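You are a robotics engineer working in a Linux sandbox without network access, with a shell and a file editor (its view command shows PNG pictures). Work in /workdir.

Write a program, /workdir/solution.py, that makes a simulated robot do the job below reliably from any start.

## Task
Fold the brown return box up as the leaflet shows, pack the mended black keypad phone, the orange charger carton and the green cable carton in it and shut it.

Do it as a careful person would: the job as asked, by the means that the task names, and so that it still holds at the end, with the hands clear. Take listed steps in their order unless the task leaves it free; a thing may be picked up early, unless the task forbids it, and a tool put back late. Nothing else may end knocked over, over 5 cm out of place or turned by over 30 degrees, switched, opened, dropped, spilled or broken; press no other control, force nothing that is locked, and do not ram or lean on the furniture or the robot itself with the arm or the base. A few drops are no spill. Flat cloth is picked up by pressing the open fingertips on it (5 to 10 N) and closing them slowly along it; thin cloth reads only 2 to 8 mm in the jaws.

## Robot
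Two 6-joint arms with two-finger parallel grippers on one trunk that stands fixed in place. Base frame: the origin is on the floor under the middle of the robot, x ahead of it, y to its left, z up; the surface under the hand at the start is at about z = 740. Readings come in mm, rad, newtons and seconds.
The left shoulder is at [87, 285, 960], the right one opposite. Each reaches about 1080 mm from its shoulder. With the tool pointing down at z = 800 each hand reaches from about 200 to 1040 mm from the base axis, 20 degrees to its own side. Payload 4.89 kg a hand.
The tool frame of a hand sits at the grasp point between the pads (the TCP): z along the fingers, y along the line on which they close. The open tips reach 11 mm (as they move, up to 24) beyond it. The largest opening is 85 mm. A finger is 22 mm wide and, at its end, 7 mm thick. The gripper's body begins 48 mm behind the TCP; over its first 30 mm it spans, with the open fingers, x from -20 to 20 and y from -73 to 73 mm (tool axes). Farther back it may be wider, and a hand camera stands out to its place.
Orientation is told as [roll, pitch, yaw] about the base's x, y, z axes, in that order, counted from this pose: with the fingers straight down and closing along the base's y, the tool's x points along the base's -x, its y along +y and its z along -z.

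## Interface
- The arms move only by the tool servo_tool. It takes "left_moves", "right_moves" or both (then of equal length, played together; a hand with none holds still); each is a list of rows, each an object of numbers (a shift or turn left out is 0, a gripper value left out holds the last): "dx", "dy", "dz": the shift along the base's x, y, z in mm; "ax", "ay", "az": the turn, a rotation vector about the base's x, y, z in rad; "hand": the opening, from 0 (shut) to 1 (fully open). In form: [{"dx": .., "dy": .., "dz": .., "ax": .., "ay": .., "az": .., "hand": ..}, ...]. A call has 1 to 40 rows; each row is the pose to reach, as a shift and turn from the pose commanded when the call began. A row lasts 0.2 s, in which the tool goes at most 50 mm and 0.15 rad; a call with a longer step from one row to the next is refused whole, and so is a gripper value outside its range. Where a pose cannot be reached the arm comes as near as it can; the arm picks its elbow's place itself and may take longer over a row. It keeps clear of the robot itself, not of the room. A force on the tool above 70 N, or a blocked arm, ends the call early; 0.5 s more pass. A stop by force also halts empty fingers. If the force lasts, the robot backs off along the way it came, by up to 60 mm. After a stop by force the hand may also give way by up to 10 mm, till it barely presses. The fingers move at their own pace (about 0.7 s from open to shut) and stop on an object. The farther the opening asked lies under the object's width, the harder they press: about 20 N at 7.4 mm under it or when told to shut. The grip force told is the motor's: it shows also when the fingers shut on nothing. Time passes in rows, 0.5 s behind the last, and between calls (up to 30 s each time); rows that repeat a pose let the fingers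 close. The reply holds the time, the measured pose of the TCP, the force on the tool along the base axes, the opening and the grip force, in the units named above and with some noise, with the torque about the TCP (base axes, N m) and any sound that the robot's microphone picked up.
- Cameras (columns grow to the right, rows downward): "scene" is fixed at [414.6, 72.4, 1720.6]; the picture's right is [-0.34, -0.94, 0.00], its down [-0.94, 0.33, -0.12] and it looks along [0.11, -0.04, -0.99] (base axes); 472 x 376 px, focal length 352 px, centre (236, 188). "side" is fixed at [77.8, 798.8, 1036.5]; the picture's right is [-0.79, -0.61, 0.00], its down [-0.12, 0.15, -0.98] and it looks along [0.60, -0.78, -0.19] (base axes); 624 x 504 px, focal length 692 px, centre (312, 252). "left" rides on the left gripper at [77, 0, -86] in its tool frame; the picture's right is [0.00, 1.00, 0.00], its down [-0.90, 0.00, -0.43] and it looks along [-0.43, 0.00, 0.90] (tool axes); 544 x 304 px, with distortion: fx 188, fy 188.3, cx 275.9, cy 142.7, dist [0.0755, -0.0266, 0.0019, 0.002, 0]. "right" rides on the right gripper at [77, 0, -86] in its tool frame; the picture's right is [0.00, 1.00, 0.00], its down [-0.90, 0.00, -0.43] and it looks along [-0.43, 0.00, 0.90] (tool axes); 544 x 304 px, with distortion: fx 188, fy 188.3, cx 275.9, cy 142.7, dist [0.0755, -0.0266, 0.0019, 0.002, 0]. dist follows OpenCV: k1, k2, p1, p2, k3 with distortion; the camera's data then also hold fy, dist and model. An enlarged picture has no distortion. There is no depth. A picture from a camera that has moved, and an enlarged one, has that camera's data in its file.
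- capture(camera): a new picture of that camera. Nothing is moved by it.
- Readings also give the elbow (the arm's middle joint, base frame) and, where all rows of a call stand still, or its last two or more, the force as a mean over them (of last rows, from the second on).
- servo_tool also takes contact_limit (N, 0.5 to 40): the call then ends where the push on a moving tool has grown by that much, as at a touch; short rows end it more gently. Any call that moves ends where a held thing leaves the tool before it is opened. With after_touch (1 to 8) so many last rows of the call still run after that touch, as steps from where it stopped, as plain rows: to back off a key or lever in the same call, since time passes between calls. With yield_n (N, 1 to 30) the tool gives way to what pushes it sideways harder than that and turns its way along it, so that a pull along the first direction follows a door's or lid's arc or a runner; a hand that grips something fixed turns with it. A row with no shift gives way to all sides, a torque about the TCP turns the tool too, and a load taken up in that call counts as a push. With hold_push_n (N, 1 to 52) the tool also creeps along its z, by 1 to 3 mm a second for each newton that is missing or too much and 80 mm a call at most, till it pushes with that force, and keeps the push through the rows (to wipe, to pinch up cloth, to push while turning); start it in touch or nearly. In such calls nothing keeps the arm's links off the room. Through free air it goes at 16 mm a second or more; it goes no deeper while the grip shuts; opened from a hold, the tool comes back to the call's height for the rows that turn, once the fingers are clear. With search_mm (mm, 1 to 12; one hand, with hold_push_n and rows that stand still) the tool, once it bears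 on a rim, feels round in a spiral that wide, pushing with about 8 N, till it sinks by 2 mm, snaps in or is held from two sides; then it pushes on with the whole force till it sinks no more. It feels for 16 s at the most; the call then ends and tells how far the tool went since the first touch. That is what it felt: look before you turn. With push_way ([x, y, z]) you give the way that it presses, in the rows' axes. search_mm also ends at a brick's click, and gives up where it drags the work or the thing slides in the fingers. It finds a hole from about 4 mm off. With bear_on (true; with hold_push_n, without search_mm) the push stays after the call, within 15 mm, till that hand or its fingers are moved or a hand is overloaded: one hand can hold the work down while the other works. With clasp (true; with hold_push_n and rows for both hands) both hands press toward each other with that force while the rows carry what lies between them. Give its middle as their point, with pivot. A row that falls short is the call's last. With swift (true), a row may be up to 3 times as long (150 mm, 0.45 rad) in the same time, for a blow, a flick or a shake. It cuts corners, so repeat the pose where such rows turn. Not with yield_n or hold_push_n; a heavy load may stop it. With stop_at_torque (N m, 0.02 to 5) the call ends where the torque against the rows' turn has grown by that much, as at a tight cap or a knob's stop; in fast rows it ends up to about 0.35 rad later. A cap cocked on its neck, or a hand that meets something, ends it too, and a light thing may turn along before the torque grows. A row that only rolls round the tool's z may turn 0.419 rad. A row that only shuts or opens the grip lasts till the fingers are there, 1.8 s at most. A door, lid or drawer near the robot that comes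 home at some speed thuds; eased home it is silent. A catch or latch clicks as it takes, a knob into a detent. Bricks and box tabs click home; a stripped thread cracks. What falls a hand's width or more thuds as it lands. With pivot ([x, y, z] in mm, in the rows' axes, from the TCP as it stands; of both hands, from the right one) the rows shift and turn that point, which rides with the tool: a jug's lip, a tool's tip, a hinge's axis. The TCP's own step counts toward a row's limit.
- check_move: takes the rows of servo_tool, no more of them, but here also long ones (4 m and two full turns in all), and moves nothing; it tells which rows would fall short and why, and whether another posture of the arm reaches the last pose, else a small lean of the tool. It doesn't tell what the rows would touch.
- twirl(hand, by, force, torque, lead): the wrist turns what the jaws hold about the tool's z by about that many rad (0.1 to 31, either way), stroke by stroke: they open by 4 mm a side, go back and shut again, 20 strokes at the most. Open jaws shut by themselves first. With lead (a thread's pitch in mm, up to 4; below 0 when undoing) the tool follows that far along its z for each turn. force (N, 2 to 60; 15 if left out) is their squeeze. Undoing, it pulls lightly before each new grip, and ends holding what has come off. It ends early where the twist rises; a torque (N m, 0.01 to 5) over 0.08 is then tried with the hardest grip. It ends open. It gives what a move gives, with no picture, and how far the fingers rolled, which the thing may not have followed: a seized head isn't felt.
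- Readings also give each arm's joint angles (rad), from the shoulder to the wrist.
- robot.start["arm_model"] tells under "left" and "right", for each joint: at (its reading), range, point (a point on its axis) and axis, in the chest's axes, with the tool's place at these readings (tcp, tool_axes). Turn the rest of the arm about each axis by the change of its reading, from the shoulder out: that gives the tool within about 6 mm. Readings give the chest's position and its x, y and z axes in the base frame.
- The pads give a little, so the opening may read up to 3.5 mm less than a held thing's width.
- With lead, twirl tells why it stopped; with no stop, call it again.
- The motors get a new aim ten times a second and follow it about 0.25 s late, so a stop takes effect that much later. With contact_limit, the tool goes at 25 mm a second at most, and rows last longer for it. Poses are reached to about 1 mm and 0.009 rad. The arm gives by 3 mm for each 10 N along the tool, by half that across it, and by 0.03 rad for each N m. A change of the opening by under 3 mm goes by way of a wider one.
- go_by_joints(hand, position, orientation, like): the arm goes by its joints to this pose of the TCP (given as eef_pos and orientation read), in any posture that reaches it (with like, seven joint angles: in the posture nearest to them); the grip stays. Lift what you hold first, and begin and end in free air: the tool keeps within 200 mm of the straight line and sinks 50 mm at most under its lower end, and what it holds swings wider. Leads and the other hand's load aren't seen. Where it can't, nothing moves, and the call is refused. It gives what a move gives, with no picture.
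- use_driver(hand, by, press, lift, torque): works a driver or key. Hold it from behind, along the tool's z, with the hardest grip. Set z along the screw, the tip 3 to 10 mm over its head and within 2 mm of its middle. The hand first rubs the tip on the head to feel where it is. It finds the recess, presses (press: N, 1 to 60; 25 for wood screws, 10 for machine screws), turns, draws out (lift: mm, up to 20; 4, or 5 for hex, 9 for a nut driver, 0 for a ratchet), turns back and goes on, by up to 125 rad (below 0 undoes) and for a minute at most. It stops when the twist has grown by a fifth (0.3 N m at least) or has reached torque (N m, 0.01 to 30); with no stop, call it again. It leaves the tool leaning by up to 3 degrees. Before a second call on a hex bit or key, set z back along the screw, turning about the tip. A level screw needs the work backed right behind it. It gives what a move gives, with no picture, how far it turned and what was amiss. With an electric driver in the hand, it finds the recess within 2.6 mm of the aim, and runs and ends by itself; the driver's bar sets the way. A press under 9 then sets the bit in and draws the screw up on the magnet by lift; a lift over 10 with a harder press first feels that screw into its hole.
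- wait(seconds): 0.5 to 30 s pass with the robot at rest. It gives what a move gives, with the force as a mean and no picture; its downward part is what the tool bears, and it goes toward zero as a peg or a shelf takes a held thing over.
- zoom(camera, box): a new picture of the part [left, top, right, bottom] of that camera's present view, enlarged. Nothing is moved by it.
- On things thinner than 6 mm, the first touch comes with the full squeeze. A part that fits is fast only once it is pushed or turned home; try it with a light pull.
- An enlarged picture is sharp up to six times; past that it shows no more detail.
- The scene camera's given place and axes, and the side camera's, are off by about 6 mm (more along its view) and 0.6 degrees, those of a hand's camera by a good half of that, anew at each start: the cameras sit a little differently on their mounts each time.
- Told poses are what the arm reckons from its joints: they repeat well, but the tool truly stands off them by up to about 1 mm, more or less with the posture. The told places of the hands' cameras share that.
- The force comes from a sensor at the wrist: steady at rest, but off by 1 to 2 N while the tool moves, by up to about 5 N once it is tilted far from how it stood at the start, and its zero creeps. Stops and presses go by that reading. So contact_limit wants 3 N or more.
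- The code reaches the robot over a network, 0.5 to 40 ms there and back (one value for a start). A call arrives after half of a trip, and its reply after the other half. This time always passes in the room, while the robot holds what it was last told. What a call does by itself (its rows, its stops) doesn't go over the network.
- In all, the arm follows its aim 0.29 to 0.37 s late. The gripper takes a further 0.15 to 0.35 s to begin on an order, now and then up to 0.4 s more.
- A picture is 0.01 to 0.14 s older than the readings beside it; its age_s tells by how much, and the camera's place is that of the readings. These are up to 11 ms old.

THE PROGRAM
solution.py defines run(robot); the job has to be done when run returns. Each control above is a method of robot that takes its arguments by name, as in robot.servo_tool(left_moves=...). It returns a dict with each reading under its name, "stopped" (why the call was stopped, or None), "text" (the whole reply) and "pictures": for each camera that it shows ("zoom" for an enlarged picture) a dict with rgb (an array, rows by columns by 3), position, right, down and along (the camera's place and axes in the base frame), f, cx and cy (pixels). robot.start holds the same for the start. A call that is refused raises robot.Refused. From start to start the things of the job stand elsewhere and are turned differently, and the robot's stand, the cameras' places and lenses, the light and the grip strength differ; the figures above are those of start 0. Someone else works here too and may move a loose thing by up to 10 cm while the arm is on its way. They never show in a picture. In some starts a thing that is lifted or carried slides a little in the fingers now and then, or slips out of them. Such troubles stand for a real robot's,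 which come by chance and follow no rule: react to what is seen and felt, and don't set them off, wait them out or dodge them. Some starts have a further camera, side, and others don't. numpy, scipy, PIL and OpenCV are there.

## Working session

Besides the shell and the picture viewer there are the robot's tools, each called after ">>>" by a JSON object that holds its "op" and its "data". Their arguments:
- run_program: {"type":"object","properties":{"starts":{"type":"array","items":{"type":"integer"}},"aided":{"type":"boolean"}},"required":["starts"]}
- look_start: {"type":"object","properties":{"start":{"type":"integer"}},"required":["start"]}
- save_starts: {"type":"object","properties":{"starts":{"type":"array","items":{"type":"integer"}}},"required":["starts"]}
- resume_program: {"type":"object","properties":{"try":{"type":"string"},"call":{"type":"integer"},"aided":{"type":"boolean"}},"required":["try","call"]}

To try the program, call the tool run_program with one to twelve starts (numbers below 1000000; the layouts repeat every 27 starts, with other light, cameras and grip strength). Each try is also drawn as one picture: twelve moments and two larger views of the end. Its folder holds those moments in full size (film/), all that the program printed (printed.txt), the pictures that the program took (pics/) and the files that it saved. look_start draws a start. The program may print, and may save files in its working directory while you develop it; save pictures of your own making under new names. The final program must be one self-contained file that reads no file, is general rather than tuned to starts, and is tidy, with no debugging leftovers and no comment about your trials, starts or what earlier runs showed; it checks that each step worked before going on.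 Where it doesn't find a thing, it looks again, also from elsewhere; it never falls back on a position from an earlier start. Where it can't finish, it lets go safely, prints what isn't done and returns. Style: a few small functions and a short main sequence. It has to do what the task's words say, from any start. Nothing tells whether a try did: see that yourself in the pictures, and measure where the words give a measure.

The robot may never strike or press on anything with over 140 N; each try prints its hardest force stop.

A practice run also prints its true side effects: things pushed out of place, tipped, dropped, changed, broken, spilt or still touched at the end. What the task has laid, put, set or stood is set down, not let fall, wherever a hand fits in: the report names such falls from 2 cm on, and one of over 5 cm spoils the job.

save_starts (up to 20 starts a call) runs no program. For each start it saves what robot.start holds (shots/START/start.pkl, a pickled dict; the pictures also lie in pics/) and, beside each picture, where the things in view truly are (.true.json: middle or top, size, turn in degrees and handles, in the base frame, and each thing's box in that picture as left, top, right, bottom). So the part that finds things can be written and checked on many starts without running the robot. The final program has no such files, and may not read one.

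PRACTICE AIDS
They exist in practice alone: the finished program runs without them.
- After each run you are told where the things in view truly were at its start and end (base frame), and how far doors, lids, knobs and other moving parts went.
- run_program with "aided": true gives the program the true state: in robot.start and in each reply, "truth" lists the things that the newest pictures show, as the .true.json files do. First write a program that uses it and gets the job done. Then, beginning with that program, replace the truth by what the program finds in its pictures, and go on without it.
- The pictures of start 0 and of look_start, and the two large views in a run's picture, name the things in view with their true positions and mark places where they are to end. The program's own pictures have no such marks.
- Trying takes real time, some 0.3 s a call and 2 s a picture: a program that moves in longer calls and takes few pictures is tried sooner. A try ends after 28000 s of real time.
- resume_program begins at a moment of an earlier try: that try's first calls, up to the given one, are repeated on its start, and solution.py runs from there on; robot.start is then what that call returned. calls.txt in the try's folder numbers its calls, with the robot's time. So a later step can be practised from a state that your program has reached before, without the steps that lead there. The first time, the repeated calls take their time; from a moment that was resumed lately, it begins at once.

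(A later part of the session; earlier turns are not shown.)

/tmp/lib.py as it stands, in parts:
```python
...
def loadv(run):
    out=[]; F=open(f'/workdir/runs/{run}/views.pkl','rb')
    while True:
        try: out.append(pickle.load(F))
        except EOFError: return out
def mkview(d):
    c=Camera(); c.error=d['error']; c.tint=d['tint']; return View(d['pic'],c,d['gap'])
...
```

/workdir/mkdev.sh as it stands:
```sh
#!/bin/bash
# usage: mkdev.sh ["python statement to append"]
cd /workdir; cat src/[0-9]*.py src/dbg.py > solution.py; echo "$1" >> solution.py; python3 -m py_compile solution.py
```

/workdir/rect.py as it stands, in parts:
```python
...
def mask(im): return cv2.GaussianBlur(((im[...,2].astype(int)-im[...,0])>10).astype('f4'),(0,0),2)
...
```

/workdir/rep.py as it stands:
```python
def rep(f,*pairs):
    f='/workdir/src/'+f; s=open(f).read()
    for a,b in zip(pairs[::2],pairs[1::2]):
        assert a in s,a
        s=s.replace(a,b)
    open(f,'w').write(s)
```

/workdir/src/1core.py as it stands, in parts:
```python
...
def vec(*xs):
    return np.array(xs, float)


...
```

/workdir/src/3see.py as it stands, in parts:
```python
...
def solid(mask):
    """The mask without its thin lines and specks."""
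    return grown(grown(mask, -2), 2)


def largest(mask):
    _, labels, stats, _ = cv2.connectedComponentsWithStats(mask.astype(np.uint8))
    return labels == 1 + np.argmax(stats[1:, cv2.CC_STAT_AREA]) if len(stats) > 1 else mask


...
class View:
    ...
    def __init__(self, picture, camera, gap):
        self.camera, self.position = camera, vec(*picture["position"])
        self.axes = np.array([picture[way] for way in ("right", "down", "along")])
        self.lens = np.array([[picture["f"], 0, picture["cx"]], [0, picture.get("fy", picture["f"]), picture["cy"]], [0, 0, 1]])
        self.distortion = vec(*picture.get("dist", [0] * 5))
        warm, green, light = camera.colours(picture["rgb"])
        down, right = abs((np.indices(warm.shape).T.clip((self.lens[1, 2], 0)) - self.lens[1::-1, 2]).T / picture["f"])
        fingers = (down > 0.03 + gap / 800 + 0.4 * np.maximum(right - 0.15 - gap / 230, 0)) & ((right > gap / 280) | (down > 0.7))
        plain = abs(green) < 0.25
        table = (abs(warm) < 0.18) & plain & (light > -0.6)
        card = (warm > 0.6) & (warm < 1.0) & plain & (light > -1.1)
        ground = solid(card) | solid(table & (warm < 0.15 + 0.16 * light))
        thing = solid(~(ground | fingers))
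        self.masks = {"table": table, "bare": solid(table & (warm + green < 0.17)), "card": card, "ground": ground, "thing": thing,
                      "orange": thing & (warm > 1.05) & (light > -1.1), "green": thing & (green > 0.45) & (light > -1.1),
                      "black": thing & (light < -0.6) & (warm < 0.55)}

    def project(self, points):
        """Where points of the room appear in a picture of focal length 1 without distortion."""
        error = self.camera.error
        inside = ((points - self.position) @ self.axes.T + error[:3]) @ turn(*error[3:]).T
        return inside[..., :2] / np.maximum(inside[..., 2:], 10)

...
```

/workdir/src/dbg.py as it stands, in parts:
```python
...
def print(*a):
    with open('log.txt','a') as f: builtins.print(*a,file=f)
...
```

```bash
cd /workdir && python3 - <<'E'
from rep import rep
rep('3see.py','''def largest(mask):
    _, labels, stats, _ = cv2.connectedComponentsWithStats(mask.astype(np.uint8))
    return labels == 1 + np.argmax(stats[1:, cv2.CC_STAT_AREA]) if len(stats) > 1 else mask
''','''def patch_sizes(mask):
    """The size of the patch of the mask that each cell belongs to."""
    _, labels, stats, _ = cv2.connectedComponentsWithStats(mask.astype(np.uint8))
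    return stats[labels, cv2.CC_STAT_AREA] * mask


def largest(mask):
    sizes = patch_sizes(mask)
    return mask & (sizes == sizes.max())
''',
'''        ground = solid(card) | solid(table & (warm < 0.15 + 0.16 * light))
''','''        sheet = patch_sizes(solid(card)) > 1500  # in bright light a carton's orange is as pale as card
        ground = sheet | solid(table & (warm < 0.15 + 0.16 * light))
''',
'''                      "orange": thing & (warm > 1.05) & (light > -1.1), "green": thing & (green > 0.45) & (light > -1.1),
''','''                      "orange": thing & (warm > np.interp(light, [-0.6, -0.15], [1.05, 0.88])) & (light > -1.1),
                      "green": thing & (green > 0.45) & (light > -1.1),
''')
E
OMP_NUM_THREADS=1 python3 /tmp/o3.py > /tmp/o3_new.txt; cat /tmp/o3_new.txt
```

```text
054_start10 W: b 0.45/0.71/0.66 e2 o 0.33/0.99/0.76 e1 g 0.30/0.88/0.74 e1 H: 0.30/0.98/0.58 e1.3/1
054_start14 W: b 0.46/0.83/0.82 e3 o 0.31/0.94/0.70 e2 g 0.30/0.88/0.91 e1 H: 0.28/0.98/0.60 e2.2/0 0.31/0.99/0.68 e0.6/0
054_start15 W: b 0.41/0.69/0.88 e1 o 0.34/0.97/0.82 e1 g 0.28/0.78/0.92 e0 H:
054_start19 W: b 0.44/0.74/0.74 e1 o 0.34/0.95/0.72 e1 g 0.29/0.88/0.69 e1 H: 0.25/0.96/0.52 e3.0/0
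054_start20 W: b 0.31/0.68/0.89 e1 o 0.35/0.97/0.69 e1 g 0.29/0.89/0.92 e2 H: MISS 0.00/0.72/0.62 e151.9/54 0.26/1.00/0.59 e1.8/0
054_start23 W: b 0.32/0.64/0.80 e2 o 0.32/0.95/0.61 e1 g 0.29/0.89/0.88 e1 H: MISS 0.01/0.88/0.75 e125.4/23 0.30/0.99/0.62 e0.8/2
055_start0 W: b 0.44/0.68/0.88 e2 o 0.36/0.98/0.73 e4 g 0.29/0.85/0.78 e2 H: 0.32/0.98/0.62 e2.2/0 0.34/1.00/0.67 e2.5/0
055_start1 W: b 0.38/0.78/0.74 e2 o 0.37/0.98/0.80 e3 g 0.29/0.89/0.83 e1 H: 0.32/0.99/0.63 e2.7/1
055_start11 W: b 0.38/0.72/0.91 e2 o 0.36/0.98/0.56 e4 g 0.29/0.89/0.69 e1 H: 0.31/0.99/0.60 e1.6/2 0.32/0.99/0.57 e2.6/1
055_start12 W: b 0.35/0.65/0.80 e1 o 0.32/0.96/0.71 e2 g 0.23/0.82/0.62 e1 H: 0.28/1.00/0.70 e1.1/0
055_start13 W: b 0.37/0.73/0.92 e1 o 0.37/0.99/0.73 e4 g 0.31/0.94/0.85 e1 H:
055_start15 W: b 0.42/0.67/0.87 e2 o 0.35/0.97/0.83 e1 g 0.26/0.80/0.93 e1 H: MISS 0.00/0.87/0.76 e134.9/17 0.29/1.00/0.64 e1.7/0
055_start17 W: b 0.38/0.72/0.72 e0 o 0.25/0.96/0.71 e2 g 0.25/0.80/0.92 e2 H: 0.29/0.99/0.63 e1.5/1
055_start2 W: b 0.35/0.68/0.75 e1 o 0.32/0.99/0.66 e3 g 0.28/0.90/0.77 e1 H:
055_start4 W: b 0.43/0.76/0.84 e1 o 0.27/0.95/0.80 e2 g 0.30/0.84/0.89 e2 H: 0.26/0.98/0.59 e1.5/0
055_start5 W: b 0.40/0.86/0.81 e1 o 0.37/0.99/0.59 e1 g 0.29/0.83/0.92 e2 H: 0.31/0.98/0.59 e1.7/1
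055_start6 W: b 0.34/0.72/0.79 e1 o 0.34/0.61/0.47 e18 g 0.31/0.55/0.71 e3 H:
055_start7 W: b 0.32/0.65/0.78 e1 o 0.33/0.98/0.68 e2 g 0.29/0.90/0.78 e2 H: 0.29/0.99/0.55 e1.2/1 0.26/1.00/0.60 e1.0/0 0.32/0.99/0.69 e0.3/0 0.27/0.95/0.51 e1.5/0
064_start11 W: b 0.38/0.72/0.90 e1 o 0.35/0.96/0.57 e4 g 0.30/0.91/0.69 e2 H:
064_start13 W: b 0.36/0.71/0.92 e1 o 0.35/0.98/0.75 e4 g 0.31/0.93/0.86 e2 H: 0.24/0.97/0.50 e1.8/1
064_start16 W: b 0.38/0.71/0.77 e2 o 0.38/0.98/0.74 e2 g 0.32/0.93/0.90 e2 H: 0.28/0.97/0.58 e2.7/2 0.29/1.00/0.55 e2.9/2
064_start18 W: b 0.38/0.77/0.73 e2 o 0.33/0.99/0.58 e3 g 0.30/0.89/0.82 e3 H: MISS 0.01/0.96/0.76 e105.0/49 0.26/0.94/0.67 e4.4/2
064_start21 W: b 0.34/0.66/0.82 e2 o 0.35/0.96/0.50 e4 g 0.25/0.84/0.74 e2 H: 0.32/0.97/0.65 e2.9/0
064_start22 W: b 0.36/0.59/0.68 e1 o 0.37/0.99/0.77 e3 g 0.28/0.86/0.90 e3 H: 0.24/0.99/0.62 e0.4/0 0.30/0.98/0.64 e1.6/1
064_start25 W: b 0.32/0.67/0.87 e1 o 0.33/0.95/0.71 e3 g 0.30/0.81/0.81 e1 H: MISS 0.01/0.21/0.77 e2.6/0 0.29/0.97/0.71 e2.9/1
064_start26 W: b 0.32/0.69/0.86 e1 o 0.36/0.97/0.73 e2 g 0.29/0.86/0.74 e0 H: 0.27/0.99/0.65 e1.1/1
064_start3 W: b 0.34/0.60/0.78 e2 o 0.33/0.98/0.77 e2 g 0.23/0.83/0.92 e1 H: 0.28/0.96/0.83 e1.7/1 0.28/1.00/0.81 e2.4/0 0.29/0.96/0.72 e1.9/0
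064_start6 W: b 0.33/0.72/0.78 e1 o 0.39/0.65/0.48 e16 g 0.31/0.55/0.72 e3 H: MISS 0.01/0.90/0.72 e122.7/31 0.29/0.97/0.64 e2.4/1
064_start8 W: b 0.32/0.63/0.79 e2 o 0.30/0.99/0.58 e1 g 0.21/0.84/0.72 e1 H: 0.28/0.98/0.59 e3.4/1
064_start9 W: b 0.48/0.81/0.66 e2 o 0.35/0.99/0.61 e3 g 0.23/0.85/0.93 e1 H: 0.13/0.71/0.78 e1.5/1 0.30/0.99/0.47 e4.3/1
067_start44 W: b 0.41/0.74/0.72 e1 o 0.34/0.98/0.72 e3 g 0.26/0.77/0.92 e1 H:
067_start62 W: b 0.38/0.72/0.89 e0 o 0.31/0.99/0.62 e0 g 0.22/0.83/0.72 e1 H: MISS 0.00/0.88/0.81 e165.1/25
072_start10 W: b 0.43/0.69/0.67 e3 o 0.32/0.97/0.75 e1 g 0.26/0.75/0.70 e2 H: 0.32/0.98/0.64 e1.2/1
072_start17 W: b 0.40/0.74/0.71 e1 o 0.26/0.96/0.68 e1 g 0.25/0.78/0.93 e1 H:
072_start44 W: b 0.40/0.67/0.70 e1 o 0.33/0.95/0.68 e2 g 0.27/0.79/0.91 e1 H:
072_start8 W: b 0.32/0.62/0.82 e1 o 0.30/0.95/0.57 e2 g 0.23/0.85/0.71 e1 H:
```

```bash
cd /workdir && cat > /tmp/o4.py <<'E'
exec(open('/tmp/lib.py').read())
rows=[]
def both(d):
    v=mkview(d); m=d['pic']['rgb'].copy(); m[v.masks['thing']]=255; m[v.masks['ground']]=(0,0,200); m[v.masks['orange']]=(255,0,0); m[v.masks['green']]=(0,200,0); m[v.masks['black']]=(90,0,90)
    return np.hstack([d['pic']['rgb'],m])
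V=loadv('064_start6'); rows+=[both(V[1]),both(V[3])]
for run in ('064_start25','064_start9'):
    V=loadv(run)
    for i,d in enumerate(V):
        if i>9 and d['hand']=='right' and not (V[i-1]['hand']=='left' and V[i-1]['call']==d['call']):
            v=mkview(d); t=d['truth'].get('orange charger carton')
            if abs(v.project(vec(*t['centre'])[None])).max()<0.45: rows.append(both(d)); print(run,d['call']); break
cv2.imwrite('/workdir/pics/m.png',np.vstack(rows)[...,::-1])
E
python3 /tmp/o4.py; grep -n "charger" runs/064_start25/log.txt runs/064_start9/log.txt
```

```text
064_start25 34
064_start9 224
runs/064_start25/log.txt:4:   charger carton [ 628.3 -116.9] 72 own 0.25 thing 0.95 share 0.71 err [-1.7 -1.9] -0
runs/064_start25/log.txt:96:== 12 pack the charger carton  call 259 t 445 real 786
runs/064_start25/log.txt:97:   charger carton [ 628.4 -117.5] 71 own 0.20 thing 0.88 share 0.65 err [-1.6 -2.5] -1
runs/064_start25/log.txt:101:   in box charger carton 0.39
runs/064_start9/log.txt:4:   charger carton [ 489.1 -131.8] -36 own 0.32 thing 0.99 share 0.61 err [2.1 1.2] 2
runs/064_start9/log.txt:89:== 12 pack the charger carton  call 236 t 400 real 767
runs/064_start9/log.txt:90:   charger carton [ 483.8 -130.1] -37 own 0.24 thing 0.98 share 0.43 err [-3.2  2.9] 1
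runs/064_start9/log.txt:94:   in box charger carton 0.61
```

View /workdir/pics/m.png

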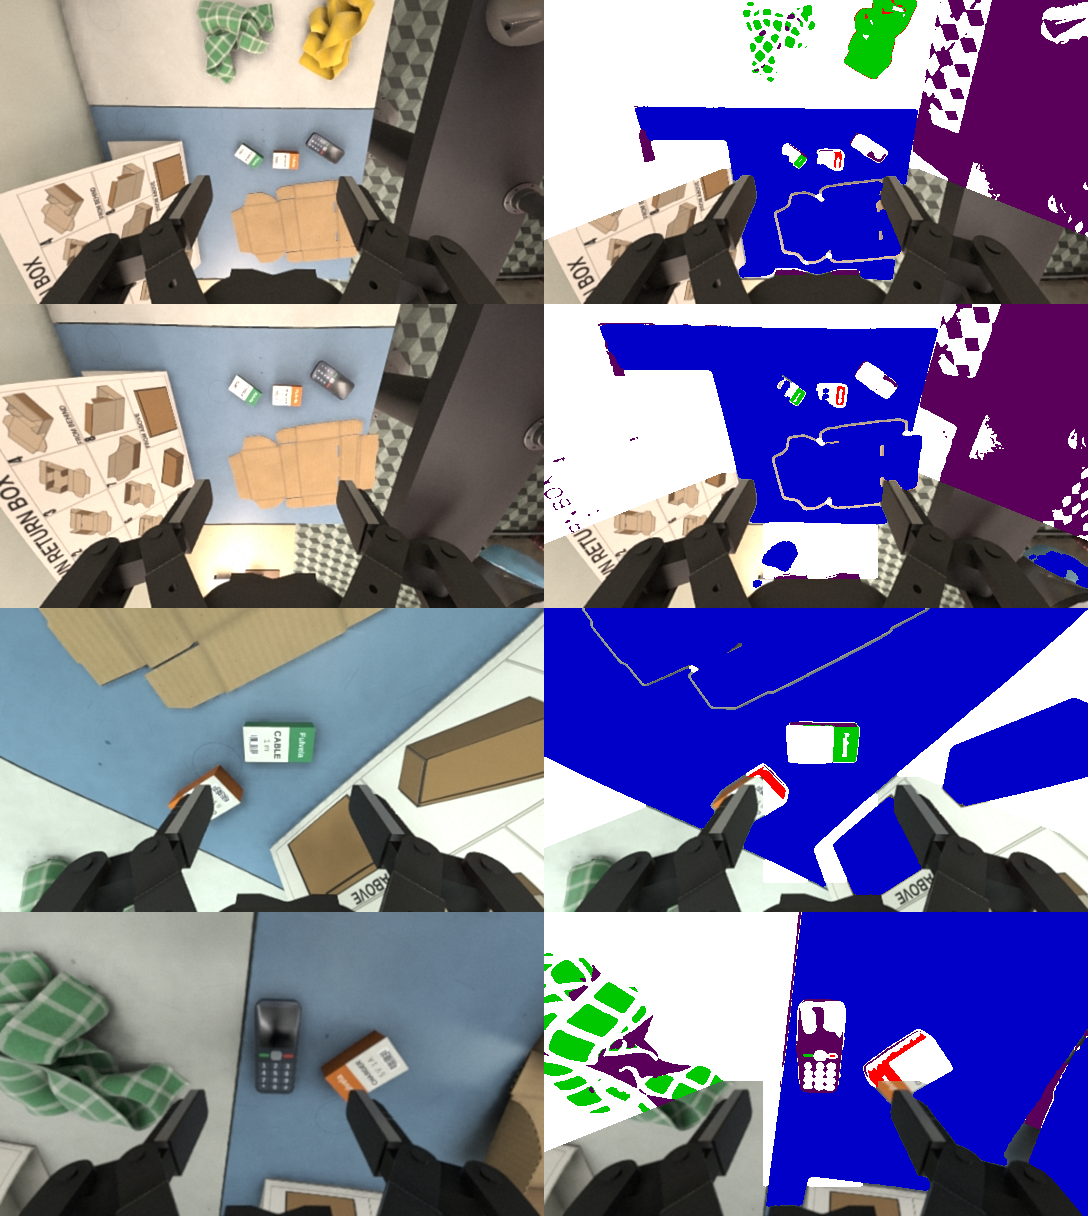

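```bash
cd /workdir && python3 - <<'E'
from rep import rep
rep('3see.py','''        ground = sheet | solid(table & (warm < 0.15 + 0.16 * light))
''','''        ground = sheet | solid(table & (warm < 0.15 + 0.16 * light) & (picture["rgb"].min(2) < 220))
''')
E
OMP_NUM_THREADS=1 python3 /tmp/o3.py > /tmp/o3_new2.txt; diff /tmp/o3_new.txt /tmp/o3_new2.txt | grep '^>' | cut -c1-170
```

```text
> 055_start17 W: b 0.38/0.72/0.72 e0 o 0.25/0.96/0.70 e2 g 0.25/0.80/0.93 e2 H: 0.29/0.99/0.63 e1.5/1
> 055_start6 W: b 0.34/0.72/0.80 e2 o 0.31/0.92/0.68 e3 g 0.31/0.88/0.82 e2 H:
> 064_start6 W: b 0.33/0.72/0.77 e1 o 0.33/0.93/0.67 e4 g 0.31/0.86/0.81 e2 H: MISS 0.01/0.90/0.72 e122.7/31 0.29/0.97/0.64 e2.4/1
> 072_start17 W: b 0.40/0.74/0.71 e1 o 0.27/0.97/0.68 e1 g 0.26/0.82/0.93 e2 H:
```

```bash
cd /workdir && ./mkdev.sh "LAST=-1"
```

```text
(no output)
```

>>> {"op": "run_program", "data": {"starts": [44,62,17,8,10,111,120,124,128,131,133,134], "aided": true}}

```text
start 44: the program ran to its end; ended at 125 s after 83 calls; force stops 0; side effects: none; picture: runs/073_start44/film.png
truly, at the start (base frame, mm): brown return box middle [559.0, 204.0, 741.0], turned 116.0 degrees; mended black keypad phone middle [458.0, -139.0, 748.0], turned -157.0 degrees; brown return box inside top [558.0, 203.0, 743.0], turned 116.0 degrees; orange charger carton middle [546.0, -104.0, 752.0], turned 174.0 degrees; green cable carton middle [667.0, -9.0, 749.0], turned 17.0 degrees; brown return box right front ear middle [586.0, 350.0, 741.0], turned to -0.0 degrees (shut 90.0, open 0.0); brown return box right side middle [507.0, 312.0, 741.0], turned to 0.0 degrees (shut 90.0, open 0.0); brown return box wall top middle [660.0, 253.0, 741.0], turned to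 -0.0 degrees (shut 90.0, open 0.0); brown return box inner wall middle [684.0, 264.0, 741.0], turned to 0.0 degrees (shut 90.0, open 0.0); brown return box front wall middle [636.0, 241.0, 741.0], turned to -0.0 degrees (shut 90.0, open 0.0); brown return box right back ear middle [431.0, 275.0, 741.0], turned to 0.0 degrees (shut 90.0, open 0.0); brown return box left lid wing middle [456.0, 32.0, 741.0], turned to 0.0 degrees (shut 90.0, open 0.0); brown return box left back ear middle [535.0, 59.0, 741.0], turned to 0.0 degrees (shut 90.0, open 0.0); teal port panel middle [657.0, 637.0, 760.0], turned -90.0 degrees; yellow polishing cloth middle [453.0, -372.0, 760.0], its own corners [[527.0, -321.0, 741.0], [510.0, -414.0, 743.0], [388.0, -448.0, 741.0], [474.0, -309.0, 750.0]], 24% lying open; brown return box back wall middle [483.0, 167.0, 741.0], turned to -0.0 degrees (shut 90.0, open 0.0)
truly, at the end (base frame, mm): brown return box middle [521.0, 181.0, 742.0], turned -89.0 degrees; mended black keypad phone middle [458.0, -139.0, 748.0], turned -157.0 degrees; brown return box inside top [523.0, 181.0, 743.0], turned -89.0 degrees; orange charger carton middle [546.0, -104.0, 752.0], turned 174.0 degrees; green cable carton middle [702.0, -48.0, 749.0], turned -45.0 degrees; brown return box left back ear middle [604.0, 302.0, 742.0], turned to 0.0 degrees (shut 90.0, open 0.0); brown return box right back ear middle [607.0, 62.0, 742.0], turned to 0.8 degrees (shut 90.0, open 0.0); brown return box left side middle [520.0, 301.0, 742.0], turned to 0.6 degrees (shut 90.0, open 0.0); brown return box right side middle [522.0, 61.0, 742.0], turned to -0.3 degrees (shut 90.0, open 0.0); brown return box back wall middle [606.0, 182.0, 742.0], turned to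 -0.0 degrees (shut 90.0, open 0.0); brown return box left lid wing middle [688.0, 292.0, 742.0], turned to 0.1 degrees (shut 90.0, open 0.0); brown return box right lid wing middle [690.0, 74.0, 742.0], turned to 0.1 degrees (shut 90.0, open 0.0); brown return box right front ear middle [435.0, 60.0, 742.0], turned to 0.0 degrees (shut 90.0, open 0.0); brown return box left front ear middle [432.0, 300.0, 742.0], turned to 0.0 degrees (shut 90.0, open 0.0); brown return box lid middle [686.0, 183.0, 742.0], turned to 0.1 degrees (shut 90.0, open 0.0); brown return box front wall middle [436.0, 180.0, 742.0], turned to -0.0 degrees (shut 90.0, open 0.0)
truly, parts that move: brown return box right front ear turns from 90 (shut) to 0 (open) degrees: -0 at the start, -0 to -0 on the way, 0 at the end; brown return box right side turns from 90 (shut) to 0 (open) degrees: 0 at the start, -0.3 to 1.2 on the way, -0.3 at the end; brown return box wall top turns from 90 (shut) to 0 (open) degrees: -0 at the start, -0 to -0 on the way, -0 at the end; brown return box inner wall turns from 90 (shut) to 0 (open) degrees: 0 at the start, 0 to 0 on the way, -0 at the end; brown return box front wall turns from 90 (shut) to 0 (open) degrees: -0 at the start, -0 to -0 on the way, -0 at the end; brown return box right back ear turns from 90 (shut) to 0 (open) degrees: 0 at the start, 0 to 0.8 on the way, 0.8 at the end; brown return box left lid wing turns from 90 (shut) to 0 (open) degrees: 0 at the start, 0 to 0.1 on the way, 0.1 at the end; brown return box left back ear turns from 90 (shut) to 0 (open) degrees: 0 at the start, 0 to 0 on the way, 0 at the end

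start 62: the program ran to its end; ended at 71 s after 49 calls; force stops 0; side effects: none; picture: runs/073_start62/film.png
truly, at the start (base frame, mm): brown return box middle [627.0, 10.0, 741.0], turned -156.0 degrees; mended black keypad phone middle [471.0, -195.0, 748.0], turned -172.0 degrees; brown return box inside top [627.0, 9.0, 743.0], turned -156.0 degrees; orange charger carton middle [565.0, -313.0, 752.0], turned -147.0 degrees; green cable carton middle [684.0, -317.0, 749.0], turned 14.0 degrees; brown return box inner wall middle [571.0, 137.0, 741.0], turned to -0.0 degrees (shut 90.0, open 0.0); brown return box wall top middle [582.0, 113.0, 741.0], turned to -0.0 degrees (shut 90.0, open 0.0); brown return box front wall middle [592.0, 89.0, 741.0], turned to -0.0 degrees (shut 90.0, open 0.0); brown return box left front ear middle [701.0, 139.0, 741.0], turned to -0.0 degrees (shut 90.0, open 0.0); brown return box right front ear middle [482.0, 42.0, 741.0], turned to -0.0 degrees (shut 90.0, open 0.0); brown return box left side middle [737.0, 59.0, 741.0], turned to 0.0 degrees (shut 90.0, open 0.0); brown return box right side middle [516.0, -38.0, 741.0], turned to 0.0 degrees (shut 90.0, open 0.0); green bench cloth middle [724.0, -526.0, 765.0], its own corners [[644.0, -511.0, 755.0], [642.0, -586.0, 745.0], [688.0, -568.0, 767.0], [749.0, -416.0, 741.0]], 22% lying open; yellow polishing cloth middle [503.0, -522.0, 760.0], its own corners [[578.0, -471.0, 741.0], [560.0, -563.0, 743.0], [438.0, -597.0, 741.0], [525.0, -459.0, 750.0]], 24% lying open; brown return box back wall middle [661.0, -68.0, 741.0], turned to -0.0 degrees (shut 90.0, open 0.0); brown return box left back ear middle [770.0, -19.0, 741.0], turned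 to 0.0 degrees (shut 90.0, open 0.0)
truly, at the end (base frame, mm): brown return box middle [516.0, 38.0, 742.0], turned -90.0 degrees; mended black keypad phone middle [470.0, -198.0, 748.0], turned -90.0 degrees; brown return box inside top [517.0, 38.0, 743.0], turned -90.0 degrees; orange charger carton middle [565.0, -313.0, 752.0], turned -147.0 degrees; green cable carton middle [684.0, -317.0, 749.0], turned 14.0 degrees; brown return box right back ear middle [600.0, -83.0, 742.0], turned to 0.1 degrees (shut 90.0, open 0.0); brown return box left back ear middle [601.0, 157.0, 742.0], turned to 0.2 degrees (shut 90.0, open 0.0); brown return box right side middle [515.0, -83.0, 742.0], turned to -0.0 degrees (shut 90.0, open 0.0); brown return box left side middle [516.0, 158.0, 742.0], turned to -0.2 degrees (shut 90.0, open 0.0); brown return box back wall middle [601.0, 37.0, 742.0], turned to -0.1 degrees (shut 90.0, open 0.0); brown return box right lid wing middle [683.0, -73.0, 742.0], turned to 0.0 degrees (shut 90.0, open 0.0); brown return box left lid wing middle [684.0, 146.0, 742.0], turned to 0.0 degrees (shut 90.0, open 0.0); brown return box right front ear middle [428.0, -82.0, 742.0], turned to 0.0 degrees (shut 90.0, open 0.0); brown return box left front ear middle [429.0, 158.0, 742.0], turned to 0.0 degrees (shut 90.0, open 0.0); brown return box lid middle [681.0, 37.0, 742.0], turned to 0.1 degrees (shut 90.0, open 0.0); brown return box front wall middle [430.0, 38.0, 742.0], turned to -0.0 degrees (shut 90.0, open 0.0)
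truly, parts that move: brown return box inner wall turns from 90 (shut) to 0 (open) degrees: -0 at the start, -0 to -0 on the way, -0 at the end; brown return box wall top turns from 90 (shut) to 0 (open) degrees: -0 at the start, -0 to -0 on the way, -0 at the end; brown return box front wall turns from 90 (shut) to 0 (open) degrees: -0 at the start, -0.1 to -0 on the way, -0 at the end; brown return box left front ear turns from 90 (shut) to 0 (open) degrees: -0 at the start, -0 to -0 on the way, 0 at the end; brown return box right front ear turns from 90 (shut) to 0 (open) degrees: -0 at the start, -0 to -0 on the way, 0 at the end; brown return box left side turns from 90 (shut) to 0 (open) degrees: 0 at the start, -0.2 to 0.8 on the way, -0.2 at the end; brown return box right side turns from 90 (shut) to 0 (open) degrees: 0 at the start, 0 to 0.9 on the way, -0 at the end; brown return box back wall turns from 90 (shut) to 0 (open) degrees: -0 at the start, -0.2 to -0 on the way, -0.1 at the end

start 17: the program ran to its end; ended at 96 s after 67 calls; force stops 0; side effects: none; picture: runs/073_start17/film.png
truly, at the start (base frame, mm): brown return box middle [559.0, 204.0, 741.0], turned 116.0 degrees; mended black keypad phone middle [458.0, -139.0, 748.0], turned -157.0 degrees; brown return box inside top [558.0, 203.0, 743.0], turned 116.0 degrees; orange charger carton middle [546.0, -104.0, 752.0], turned 174.0 degrees; green cable carton middle [667.0, -9.0, 749.0], turned 17.0 degrees; brown return box right front ear middle [586.0, 350.0, 741.0], turned to -0.0 degrees (shut 90.0, open 0.0); brown return box inner wall middle [684.0, 264.0, 741.0], turned to 0.0 degrees (shut 90.0, open 0.0); teal port panel middle [657.0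, 637.0, 760.0], turned -90.0 degrees; brown return box wall top middle [660.0, 253.0, 741.0], turned to -0.0 degrees (shut 90.0, open 0.0); brown return box left back ear middle [535.0, 59.0, 741.0], turned to 0.0 degrees (shut 90.0, open 0.0); green bench cloth middle [674.0, -376.0, 765.0], its own corners [[594.0, -361.0, 755.0], [591.0, -436.0, 745.0], [638.0, -419.0, 767.0], [699.0, -266.0, 741.0]], 22% lying open; brown return box front wall middle [636.0, 241.0, 741.0], turned to -0.0 degrees (shut 90.0, open 0.0); box folding leaflet middle [895.0, 28.0, 873.0], turned -102.0 degrees; brown return box left side middle [612.0, 96.0, 741.0], turned to 0.0 degrees (shut 90.0, open 0.0); brown return box right side middle [507.0, 312.0, 741.0], turned to 0.0 degrees (shut 90.0, open 0.0); brown return box left lid wing middle [456.0, 32.0, 741.0], turned to 0.0 degrees (shut 90.0, open 0.0)
truly, at the end (base frame, mm): brown return box middle [519.0, 188.0, 742.0], turned -92.0 degrees; mended black keypad phone middle [458.0, -139.0, 748.0], turned -157.0 degrees; brown return box inside top [520.0, 188.0, 743.0], turned -92.0 degrees; orange charger carton middle [546.0, -104.0, 752.0], turned 174.0 degrees; green cable carton middle [696.0, -48.0, 749.0], turned -45.0 degrees; brown return box right back ear middle [600.0, 65.0, 742.0], turned to 0.1 degrees (shut 90.0, open 0.0); brown return box left back ear middle [607.0, 305.0, 742.0], turned to 0.1 degrees (shut 90.0, open 0.0); brown return box left side middle [522.0, 308.0, 742.0], turned to -0.1 degrees (shut 90.0, open 0.0); brown return box right side middle [515.0, 68.0, 742.0], turned to -0.1 degrees (shut 90.0, open 0.0); brown return box back wall middle [604.0, 185.0, 742.0], turned to -0.1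 degrees (shut 90.0, open 0.0); brown return box right lid wing middle [683.0, 73.0, 742.0], turned to 0.0 degrees (shut 90.0, open 0.0); brown return box left lid wing middle [690.0, 292.0, 742.0], turned to 0.2 degrees (shut 90.0, open 0.0); brown return box left front ear middle [435.0, 310.0, 742.0], turned to 0.0 degrees (shut 90.0, open 0.0); brown return box right front ear middle [428.0, 71.0, 742.0], turned to 0.0 degrees (shut 90.0, open 0.0); brown return box lid middle [684.0, 183.0, 742.0], turned to 0.2 degrees (shut 90.0, open 0.0); brown return box front wall middle [433.0, 190.0, 742.0], turned to -0.0 degrees (shut 90.0, open 0.0)
truly, parts that move: brown return box right front ear turns from 90 (shut) to 0 (open) degrees: -0 at the start, -0 to -0 on the way, 0 at the end; brown return box inner wall turns from 90 (shut) to 0 (open) degrees: 0 at the start, 0 to 0 on the way, -0 at the end; brown return box wall top turns from 90 (shut) to 0 (open) degrees: -0 at the start, -0 to -0 on the way, -0 at the end; brown return box left back ear turns from 90 (shut) to 0 (open) degrees: 0 at the start, 0 to 0.1 on the way, 0.1 at the end; brown return box front wall turns from 90 (shut) to 0 (open) degrees: -0 at the start, -0.1 to -0 on the way, -0 at the end; brown return box left side turns from 90 (shut) to 0 (open) degrees: 0 at the start, -0.1 to 1.2 on the way, -0.1 at the end; brown return box right side turns from 90 (shut) to 0 (open) degrees: 0 at the start, -0.1 to 1.2 on the way, -0.1 at the end; brown return box left lid wing turns from 90 (shut) to 0 (open) degrees: 0 at the start, 0 to 0.2 on the way, 0.2 at the end

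start 8: the program ran to its end; ended at 91 s after 65 calls; force stops 0; side effects: none; picture: runs/073_start8/film.png
truly, at the start (base frame, mm): brown return box middle [627.0, 10.0, 741.0], turned -156.0 degrees; mended black keypad phone middle [471.0, -195.0, 748.0], turned -172.0 degrees; brown return box inside top [627.0, 9.0, 743.0], turned -156.0 degrees; orange charger carton middle [565.0, -313.0, 752.0], turned -147.0 degrees; green cable carton middle [684.0, -317.0, 749.0], turned 14.0 degrees; brown return box front wall middle [592.0, 89.0, 741.0], turned to -0.0 degrees (shut 90.0, open 0.0); brown return box wall top middle [582.0, 113.0, 741.0], turned to -0.0 degrees (shut 90.0, open 0.0); brown return box inner wall middle [571.0, 137.0, 741.0], turned to -0.0 degrees (shut 90.0, open 0.0); brown return box left front ear middle [701.0, 139.0, 741.0], turned to -0.0 degrees (shut 90.0, open 0.0); brown return box right front ear middle [482.0, 42.0, 741.0], turned to -0.0 degrees (shut 90.0, open 0.0); brown return box left side middle [737.0, 59.0, 741.0], turned to 0.0 degrees (shut 90.0, open 0.0); yellow polishing cloth middle [503.0, -522.0, 760.0], its own corners [[578.0, -471.0, 741.0], [560.0, -563.0, 743.0], [438.0, -597.0, 741.0], [525.0, -459.0, 750.0]], 24% lying open; brown return box right side middle [516.0, -38.0, 741.0], turned to 0.0 degrees (shut 90.0, open 0.0); brown return box back wall middle [661.0, -68.0, 741.0], turned to -0.0 degrees (shut 90.0, open 0.0); brown return box left back ear middle [770.0, -19.0, 741.0], turned to 0.0 degrees (shut 90.0, open 0.0); brown return box right lid wing middle [594.0, -187.0, 741.0], turned to 0.0 degrees (shut 90.0, open 0.0)
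truly, at the end (base frame, mm): brown return box middle [516.0, 34.0, 742.0], turned -90.0 degrees; mended black keypad phone middle [470.0, -198.0, 748.0], turned -90.0 degrees; brown return box inside top [518.0, 34.0, 743.0], turned -90.0 degrees; orange charger carton middle [565.0, -313.0, 752.0], turned -147.0 degrees; green cable carton middle [684.0, -317.0, 749.0], turned 14.0 degrees; brown return box left back ear middle [601.0, 154.0, 742.0], turned to 1.0 degrees (shut 90.0, open 0.0); brown return box right back ear middle [601.0, -86.0, 742.0], turned to 0.1 degrees (shut 90.0, open 0.0); brown return box left side middle [516.0, 154.0, 742.0], turned to 1.1 degrees (shut 90.0, open 0.0); brown return box right side middle [516.0, -86.0, 742.0], turned to 1.2 degrees (shut 90.0, open 0.0); brown return box back wall middle [601.0, 34.0, 742.0], turned to -0.0 degrees (shut 90.0, open 0.0); brown return box right lid wing middle [684.0, -75.0, 742.0], turned to 0.1 degrees (shut 90.0, open 0.0); brown return box left lid wing middle [684.0, 143.0, 742.0], turned to 0.1 degrees (shut 90.0, open 0.0); brown return box left front ear middle [428.0, 154.0, 742.0], turned to 0.0 degrees (shut 90.0, open 0.0); brown return box right front ear middle [429.0, -86.0, 742.0], turned to 0.0 degrees (shut 90.0, open 0.0); brown return box lid middle [681.0, 34.0, 742.0], turned to 0.0 degrees (shut 90.0, open 0.0); brown return box front wall middle [431.0, 34.0, 742.0], turned to 0.3 degrees (shut 90.0, open 0.0)
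truly, parts that move: brown return box front wall turns from 90 (shut) to 0 (open) degrees: -0 at the start, -0 to 0.3 on the way, 0.3 at the end; brown return box wall top turns from 90 (shut) to 0 (open) degrees: -0 at the start, -0 to -0 on the way, -0 at the end; brown return box inner wall turns from 90 (shut) to 0 (open) degrees: -0 at the start, -0 to -0 on the way, -0 at the end; brown return box left front ear turns from 90 (shut) to 0 (open) degrees: -0 at the start, -0 to 0.1 on the way, 0 at the end; brown return box right front ear turns from 90 (shut) to 0 (open) degrees: -0 at the start, -0 to -0 on the way, 0 at the end; brown return box left side turns from 90 (shut) to 0 (open) degrees: 0 at the start, -0.3 to 2.1 on the way, 1.1 at the end; brown return box right side turns from 90 (shut) to 0 (open) degrees: 0 at the start, 0 to 1.9 on the way, 1.2 at the end; brown return box back wall turns from 90 (shut) to 0 (open) degrees: -0 at the start, -0.2 to 0.2 on the way, -0 at the end

start 10: the program ran to its end; ended at 119 s after 79 calls; force stops 1, the hardest at 70 N; side effects: none; picture: runs/073_start10/film.png
truly, at the start (base frame, mm): brown return box middle [491.0, 146.0, 741.0], turned 28.0 degrees; mended black keypad phone middle [553.0, -93.0, 748.0], turned -156.0 degrees; brown return box inside top [490.0, 148.0, 743.0], turned 28.0 degrees; orange charger carton middle [372.0, -65.0, 752.0], turned 21.0 degrees; green cable carton middle [638.0, -105.0, 749.0], turned -3.0 degrees; brown return box right back ear middle [557.0, 277.0, 741.0], turned to 0.0 degrees (shut 90.0, open 0.0); brown return box right side middle [597.0, 202.0, 741.0], turned to 0.0 degrees (shut 90.0, open 0.0); brown return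 box right lid wing middle [509.0, 346.0, 741.0], turned to 0.0 degrees (shut 90.0, open 0.0); brown return box back wall middle [451.0, 222.0, 741.0], turned to -0.0 degrees (shut 90.0, open 0.0); brown return box right front ear middle [638.0, 125.0, 741.0], turned to -0.0 degrees (shut 90.0, open 0.0); green bench cloth middle [574.0, -326.0, 765.0], its own corners [[494.0, -311.0, 755.0], [491.0, -386.0, 745.0], [538.0, -369.0, 767.0], [599.0, -216.0, 741.0]], 22% lying open; brown return box lid middle [414.0, 292.0, 741.0], turned to -0.0 degrees (shut 90.0, open 0.0); brown return box front wall middle [531.0, 71.0, 741.0], turned to -0.0 degrees (shut 90.0, open 0.0); brown return box inner wall middle [555.0, 24.0, 741.0], turned to -0.0 degrees (shut 90.0, open 0.0); brown return box wall top middle [543.0, 47.0, 741.0], turned to -0.0 degrees (shut 90.0, open 0.0); brown return box left front ear middle [425.0, 13.0, 741.0], turned to -0.0 degrees (shut 90.0, open 0.0)
truly, at the end (base frame, mm): brown return box middle [430.0, 220.0, 741.0], turned -90.0 degrees; mended black keypad phone middle [553.0, -93.0, 748.0], turned -156.0 degrees; brown return box inside top [432.0, 220.0, 743.0], turned -90.0 degrees; orange charger carton middle [373.0, -70.0, 752.0], turned 46.0 degrees; green cable carton middle [638.0, -105.0, 749.0], turned -3.0 degrees; brown return box right back ear middle [514.0, 99.0, 742.0], turned to 0.4 degrees (shut 90.0, open 0.0); brown return box left back ear middle [516.0, 339.0, 742.0], turned to 0.4 degrees (shut 90.0, open 0.0); brown return box right side middle [430.0, 100.0, 742.0], turned to 1.1 degrees (shut 90.0, open 0.0); brown return box left side middle [431.0, 340.0, 742.0], turned to 0.9 degrees (shut 90.0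, open 0.0); brown return box back wall middle [516.0, 219.0, 741.0], turned to 0.0 degrees (shut 90.0, open 0.0); brown return box right lid wing middle [598.0, 109.0, 742.0], turned to 0.0 degrees (shut 90.0, open 0.0); brown return box left lid wing middle [599.0, 328.0, 742.0], turned to 0.2 degrees (shut 90.0, open 0.0); brown return box right front ear middle [342.0, 100.0, 742.0], turned to -0.0 degrees (shut 90.0, open 0.0); brown return box left front ear middle [344.0, 340.0, 742.0], turned to 0.0 degrees (shut 90.0, open 0.0); brown return box lid middle [596.0, 218.0, 742.0], turned to 0.2 degrees (shut 90.0, open 0.0); brown return box front wall middle [345.0, 220.0, 742.0], turned to 0.1 degrees (shut 90.0, open 0.0)
truly, parts that move: brown return box right back ear turns from 90 (shut) to 0 (open) degrees: 0 at the start, 0 to 0.4 on the way, 0.4 at the end; brown return box right side turns from 90 (shut) to 0 (open) degrees: 0 at the start, 0 to 1.6 on the way, 1.1 at the end; brown return box right lid wing turns from 90 (shut) to 0 (open) degrees: 0 at the start, 0 to 0 on the way, 0 at the end; brown return box back wall turns from 90 (shut) to 0 (open) degrees: -0 at the start, -0.2 to 0.5 on the way, 0 at the end; brown return box right front ear turns from 90 (shut) to 0 (open) degrees: -0 at the start, -0 to -0 on the way, -0 at the end; brown return box lid turns from 90 (shut) to 0 (open) degrees: -0 at the start, -0 to 0.5 on the way, 0.2 at the end; brown return box front wall turns from 90 (shut) to 0 (open) degrees: -0 at the start, -0 to 0.1 on the way, 0.1 at the end; brown return box inner wall turns from 90 (shut) to 0 (open) degrees: -0 at the start, -0 to -0 on the way, -0 at the end

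start 111: the program ran to its end; ended at 99 s after 68 calls; force stops 0; side effects: none; picture: runs/073_start111/film.png
truly, at the start (base frame, mm): brown return box middle [645.0, 106.0, 741.0], turned 85.0 degrees; mended black keypad phone middle [521.0, -132.0, 748.0], turned 93.0 degrees; brown return box inside top [643.0, 106.0, 743.0], turned 85.0 degrees; orange charger carton middle [641.0, -160.0, 752.0], turned 128.0 degrees; green cable carton middle [779.0, -156.0, 749.0], turned -4.0 degrees; green bench cloth middle [674.0, -426.0, 765.0], its own corners [[594.0, -411.0, 755.0], [592.0, -486.0, 745.0], [638.0, -468.0, 767.0], [699.0, -316.0, 741.0]], 22% lying open; brown return box back wall middle [560.0, 113.0, 741.0], turned to -0.0 degrees (shut 90.0, open 0.0); brown return box lid middle [480.0, 120.0, 741.0], turned to -0.0 degrees (shut 90.0, open 0.0); brown return box right back ear middle [570.0, 233.0, 741.0], turned to 0.0 degrees (shut 90.0, open 0.0); brown return box right lid wing middle [487.0, 229.0, 741.0], turned to 0.0 degrees (shut 90.0, open 0.0); brown return box right side middle [655.0, 226.0, 741.0], turned to 0.0 degrees (shut 90.0, open 0.0); brown return box lid flap middle [405.0, 126.0, 741.0], turned to 0.0 degrees (shut 90.0, open 0.0); yellow polishing cloth middle [453.0, -422.0, 760.0], its own corners [[528.0, -371.0, 741.0], [510.0, -463.0, 743.0], [388.0, -497.0, 741.0], [475.0, -359.0, 750.0]], 24% lying open; brown return box left lid wing middle [468.0, 11.0, 741.0], turned to 0.0 degrees (shut 90.0, open 0.0); brown return box left back ear middle [551.0, -6.0, 741.0], turned to 0.0 degrees (shut 90.0, open 0.0); brown return box left side middle [635.0, -13.0, 741.0], turned to 0.0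 degrees (shut 90.0, open 0.0)
truly, at the end (base frame, mm): brown return box middle [524.0, 136.0, 742.0], turned -90.0 degrees; mended black keypad phone middle [519.0, -154.0, 748.0], turned 90.0 degrees; brown return box inside top [526.0, 136.0, 743.0], turned -90.0 degrees; orange charger carton middle [641.0, -160.0, 752.0], turned 128.0 degrees; green cable carton middle [779.0, -156.0, 749.0], turned -4.0 degrees; brown return box left back ear middle [609.0, 257.0, 742.0], turned to 0.4 degrees (shut 90.0, open 0.0); brown return box right back ear middle [610.0, 17.0, 742.0], turned to 0.4 degrees (shut 90.0, open 0.0); brown return box left side middle [524.0, 256.0, 742.0], turned to 0.8 degrees (shut 90.0, open 0.0); brown return box right side middle [525.0, 16.0, 742.0], turned to 0.3 degrees (shut 90.0, open 0.0); brown return box back wall middle [610.0, 137.0, 741.0], turned to 0.0 degrees (shut 90.0, open 0.0); brown return box left lid wing middle [692.0, 246.0, 742.0], turned to 0.0 degrees (shut 90.0, open 0.0); brown return box right lid wing middle [693.0, 28.0, 742.0], turned to 0.1 degrees (shut 90.0, open 0.0); brown return box left front ear middle [436.0, 256.0, 742.0], turned to -0.0 degrees (shut 90.0, open 0.0); brown return box right front ear middle [438.0, 16.0, 742.0], turned to 0.0 degrees (shut 90.0, open 0.0); brown return box lid middle [690.0, 137.0, 742.0], turned to 0.1 degrees (shut 90.0, open 0.0); brown return box front wall middle [439.0, 136.0, 742.0], turned to -0.1 degrees (shut 90.0, open 0.0)
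truly, parts that move: brown return box back wall turns from 90 (shut) to 0 (open) degrees: -0 at the start, -0.2 to 0.4 on the way, 0 at the end; brown return box lid turns from 90 (shut) to 0 (open) degrees: -0 at the start, -0 to 0.5 on the way, 0.1 at the end; brown return box right back ear turns from 90 (shut) to 0 (open) degrees: 0 at the start, 0 to 0.4 on the way, 0.4 at the end; brown return box right lid wing turns from 90 (shut) to 0 (open) degrees: 0 at the start, 0 to 0.1 on the way, 0.1 at the end; brown return box right side turns from 90 (shut) to 0 (open) degrees: 0 at the start, 0 to 1.6 on the way, 0.3 at the end; brown return box lid flap turns from 90 (shut) to 0 (open) degrees: 0 at the start, 0 to 0 on the way, -0 at the end; brown return box left lid wing turns from 90 (shut) to 0 (open) degrees: 0 at the start, 0 to 0 on the way, 0 at the end; brown return box left back ear turns from 90 (shut) to 0 (open) degrees: 0 at the start, 0 to 0.4 on the way, 0.4 at the end

start 120: the program ran to its end; ended at 100 s after 66 calls; force stops 0; side effects: none; picture: runs/073_start120/film.png
truly, at the start (base frame, mm): brown return box middle [502.0, -34.0, 741.0], turned 17.0 degrees; mended black keypad phone middle [696.0, -201.0, 748.0], turned 23.0 degrees; brown return box inside top [502.0, -32.0, 743.0], turned 17.0 degrees; orange charger carton middle [583.0, -275.0, 752.0], turned -32.0 degrees; green cable carton middle [754.0, -318.0, 749.0], turned 83.0 degrees; green bench cloth middle [674.0, -526.0, 765.0], its own corners [[594.0, -511.0, 755.0], [592.0, -586.0, 745.0], [638.0, -568.0, 767.0], [699.0, -416.0, 741.0]], 22% lying open; small white spray middle [618.0, -705.0, 798.0], turned -90.0 degrees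; yellow polishing cloth middle [453.0, -522.0, 760.0], its own corners [[528.0, -471.0, 741.0], [510.0, -563.0, 743.0], [388.0, -597.0, 741.0], [475.0, -459.0, 750.0]], 24% lying open; brown return box right lid wing middle [558.0, 159.0, 741.0], turned to 0.0 degrees (shut 90.0, open 0.0); brown return box right back ear middle [592.0, 82.0, 741.0], turned to 0.0 degrees (shut 90.0, open 0.0); brown return box lid middle [454.0, 125.0, 741.0], turned to 0.0 degrees (shut 90.0, open 0.0); brown return box back wall middle [478.0, 48.0, 741.0], turned to -0.0 degrees (shut 90.0, open 0.0); brown return box right side middle [617.0, 1.0, 741.0], turned to 0.0 degrees (shut 90.0, open 0.0); brown return box lid flap middle [432.0, 197.0, 741.0], turned to 0.0 degrees (shut 90.0, open 0.0); purple wipes packet middle [513.0, -760.0, 776.0], turned -90.0 degrees; brown return box left lid wing middle [349.0, 95.0, 741.0], turned to 0.0 degrees (shut 90.0, open 0.0)
truly, at the end (base frame, mm): brown return box middle [516.0, 31.0, 742.0], turned -90.0 degrees; mended black keypad phone middle [699.0, -204.0, 748.0], turned 89.0 degrees; brown return box inside top [517.0, 31.0, 743.0], turned -90.0 degrees; orange charger carton middle [583.0, -275.0, 752.0], turned -32.0 degrees; green cable carton middle [754.0, -318.0, 749.0], turned 83.0 degrees; brown return box left back ear middle [601.0, 151.0, 742.0], turned to 0.1 degrees (shut 90.0, open 0.0); brown return box right back ear middle [600.0, -89.0, 742.0], turned to 0.0 degrees (shut 90.0, open 0.0); brown return box left side middle [516.0, 151.0, 742.0], turned to 0.9 degrees (shut 90.0, open 0.0); brown return box right side middle [515.0, -89.0, 742.0], turned to 1.1 degrees (shut 90.0, open 0.0); brown return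 box back wall middle [601.0, 31.0, 742.0], turned to 0.0 degrees (shut 90.0, open 0.0); brown return box left lid wing middle [684.0, 140.0, 742.0], turned to 0.2 degrees (shut 90.0, open 0.0); brown return box right lid wing middle [683.0, -79.0, 742.0], turned to -0.0 degrees (shut 90.0, open 0.0); brown return box left front ear middle [428.0, 151.0, 742.0], turned to -0.0 degrees (shut 90.0, open 0.0); brown return box right front ear middle [428.0, -89.0, 742.0], turned to -0.0 degrees (shut 90.0, open 0.0); brown return box lid middle [681.0, 31.0, 742.0], turned to 0.1 degrees (shut 90.0, open 0.0); brown return box front wall middle [430.0, 31.0, 742.0], turned to -0.1 degrees (shut 90.0, open 0.0)
truly, parts that move: brown return box right lid wing turns from 90 (shut) to 0 (open) degrees: 0 at the start, 0 to 0 on the way, -0 at the end; brown return box right back ear turns from 90 (shut) to 0 (open) degrees: 0 at the start, 0 to 0 on the way, 0 at the end; brown return box lid turns from 90 (shut) to 0 (open) degrees: 0 at the start, 0 to 0.6 on the way, 0.1 at the end; brown return box back wall turns from 90 (shut) to 0 (open) degrees: -0 at the start, -0.3 to 0.4 on the way, 0 at the end; brown return box right side turns from 90 (shut) to 0 (open) degrees: 0 at the start, 0 to 1.4 on the way, 1.1 at the end; brown return box lid flap turns from 90 (shut) to 0 (open) degrees: 0 at the start, 0 to 0 on the way, 0 at the end; brown return box left lid wing turns from 90 (shut) to 0 (open) degrees: 0 at the start, 0 to 0.2 on the way, 0.2 at the end; brown return box inner wall turns from 90 (shut) to 0 (open) degrees: 0 at the start, 0 to 0 on the way, -0 at the end

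start 124: the program ran to its end; ended at 122 s after 85 calls; force stops 0; side effects: none; picture: runs/073_start124/film.png
truly, at the start (base frame, mm): brown return box middle [418.0, 132.0, 741.0], turned -35.0 degrees; mended black keypad phone middle [599.0, -192.0, 748.0], turned -78.0 degrees; brown return box inside top [419.0, 133.0, 743.0], turned -35.0 degrees; orange charger carton middle [352.0, -88.0, 752.0], turned -123.0 degrees; green cable carton middle [564.0, -51.0, 749.0], turned 140.0 degrees; green bench cloth middle [524.0, -426.0, 765.0], its own corners [[444.0, -411.0, 755.0], [441.0, -486.0, 745.0], [488.0, -469.0, 767.0], [549.0, -316.0, 741.0]], 22% lying open; brown return box lid flap middle [555.0, 330.0, 741.0], turned to 0.0 degrees (shut 90.0, open 0.0); brown return box right lid wing middle [603.0, 207.0, 741.0], turned to 0.0 degrees (shut 90.0, open 0.0); brown return box lid middle [512.0, 268.0, 741.0], turned to 0.0 degrees (shut 90.0, open 0.0); brown return box right back ear middle [564.0, 133.0, 741.0], turned to 0.0 degrees (shut 90.0, open 0.0); box folding leaflet middle [771.0, 80.0, 873.0], turned -93.0 degrees; brown return box back wall middle [466.0, 202.0, 741.0], turned to 0.0 degrees (shut 90.0, open 0.0); brown return box left lid wing middle [424.0, 332.0, 741.0], turned to 0.0 degrees (shut 90.0, open 0.0); brown return box left back ear middle [368.0, 270.0, 741.0], turned to 0.0 degrees (shut 90.0, open 0.0); brown return box right side middle [516.0, 63.0, 741.0], turned to 0.0 degrees (shut 90.0, open 0.0); brown return box right front ear middle [466.0, -8.0, 741.0], turned to -0.0 degrees (shut 90.0, open 0.0)
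truly, at the end (base frame, mm): brown return box middle [402.0, 133.0, 742.0], turned -90.0 degrees; mended black keypad phone middle [599.0, -192.0, 748.0], turned -78.0 degrees; brown return box inside top [404.0, 133.0, 743.0], turned -90.0 degrees; orange charger carton middle [346.0, -104.0, 752.0], turned -135.0 degrees; green cable carton middle [560.0, -96.0, 749.0], turned 135.0 degrees; brown return box right back ear middle [486.0, 12.0, 742.0], turned to 0.5 degrees (shut 90.0, open 0.0); brown return box left back ear middle [487.0, 252.0, 742.0], turned to 0.4 degrees (shut 90.0, open 0.0); brown return box right side middle [402.0, 12.0, 742.0], turned to 0.7 degrees (shut 90.0, open 0.0); brown return box left side middle [402.0, 253.0, 742.0], turned to 1.4 degrees (shut 90.0, open 0.0); brown return box back wall middle [487.0, 132.0, 741.0], turned to 0.0 degrees (shut 90.0, open 0.0); brown return box right lid wing middle [570.0, 23.0, 742.0], turned to 0.1 degrees (shut 90.0, open 0.0); brown return box left lid wing middle [570.0, 241.0, 742.0], turned to -0.0 degrees (shut 90.0, open 0.0); brown return box right front ear middle [314.0, 13.0, 742.0], turned to 0.0 degrees (shut 90.0, open 0.0); brown return box left front ear middle [315.0, 253.0, 742.0], turned to 0.0 degrees (shut 90.0, open 0.0); brown return box lid middle [567.0, 132.0, 742.0], turned to 0.1 degrees (shut 90.0, open 0.0); brown return box front wall middle [317.0, 133.0, 742.0], turned to -0.0 degrees (shut 90.0, open 0.0)
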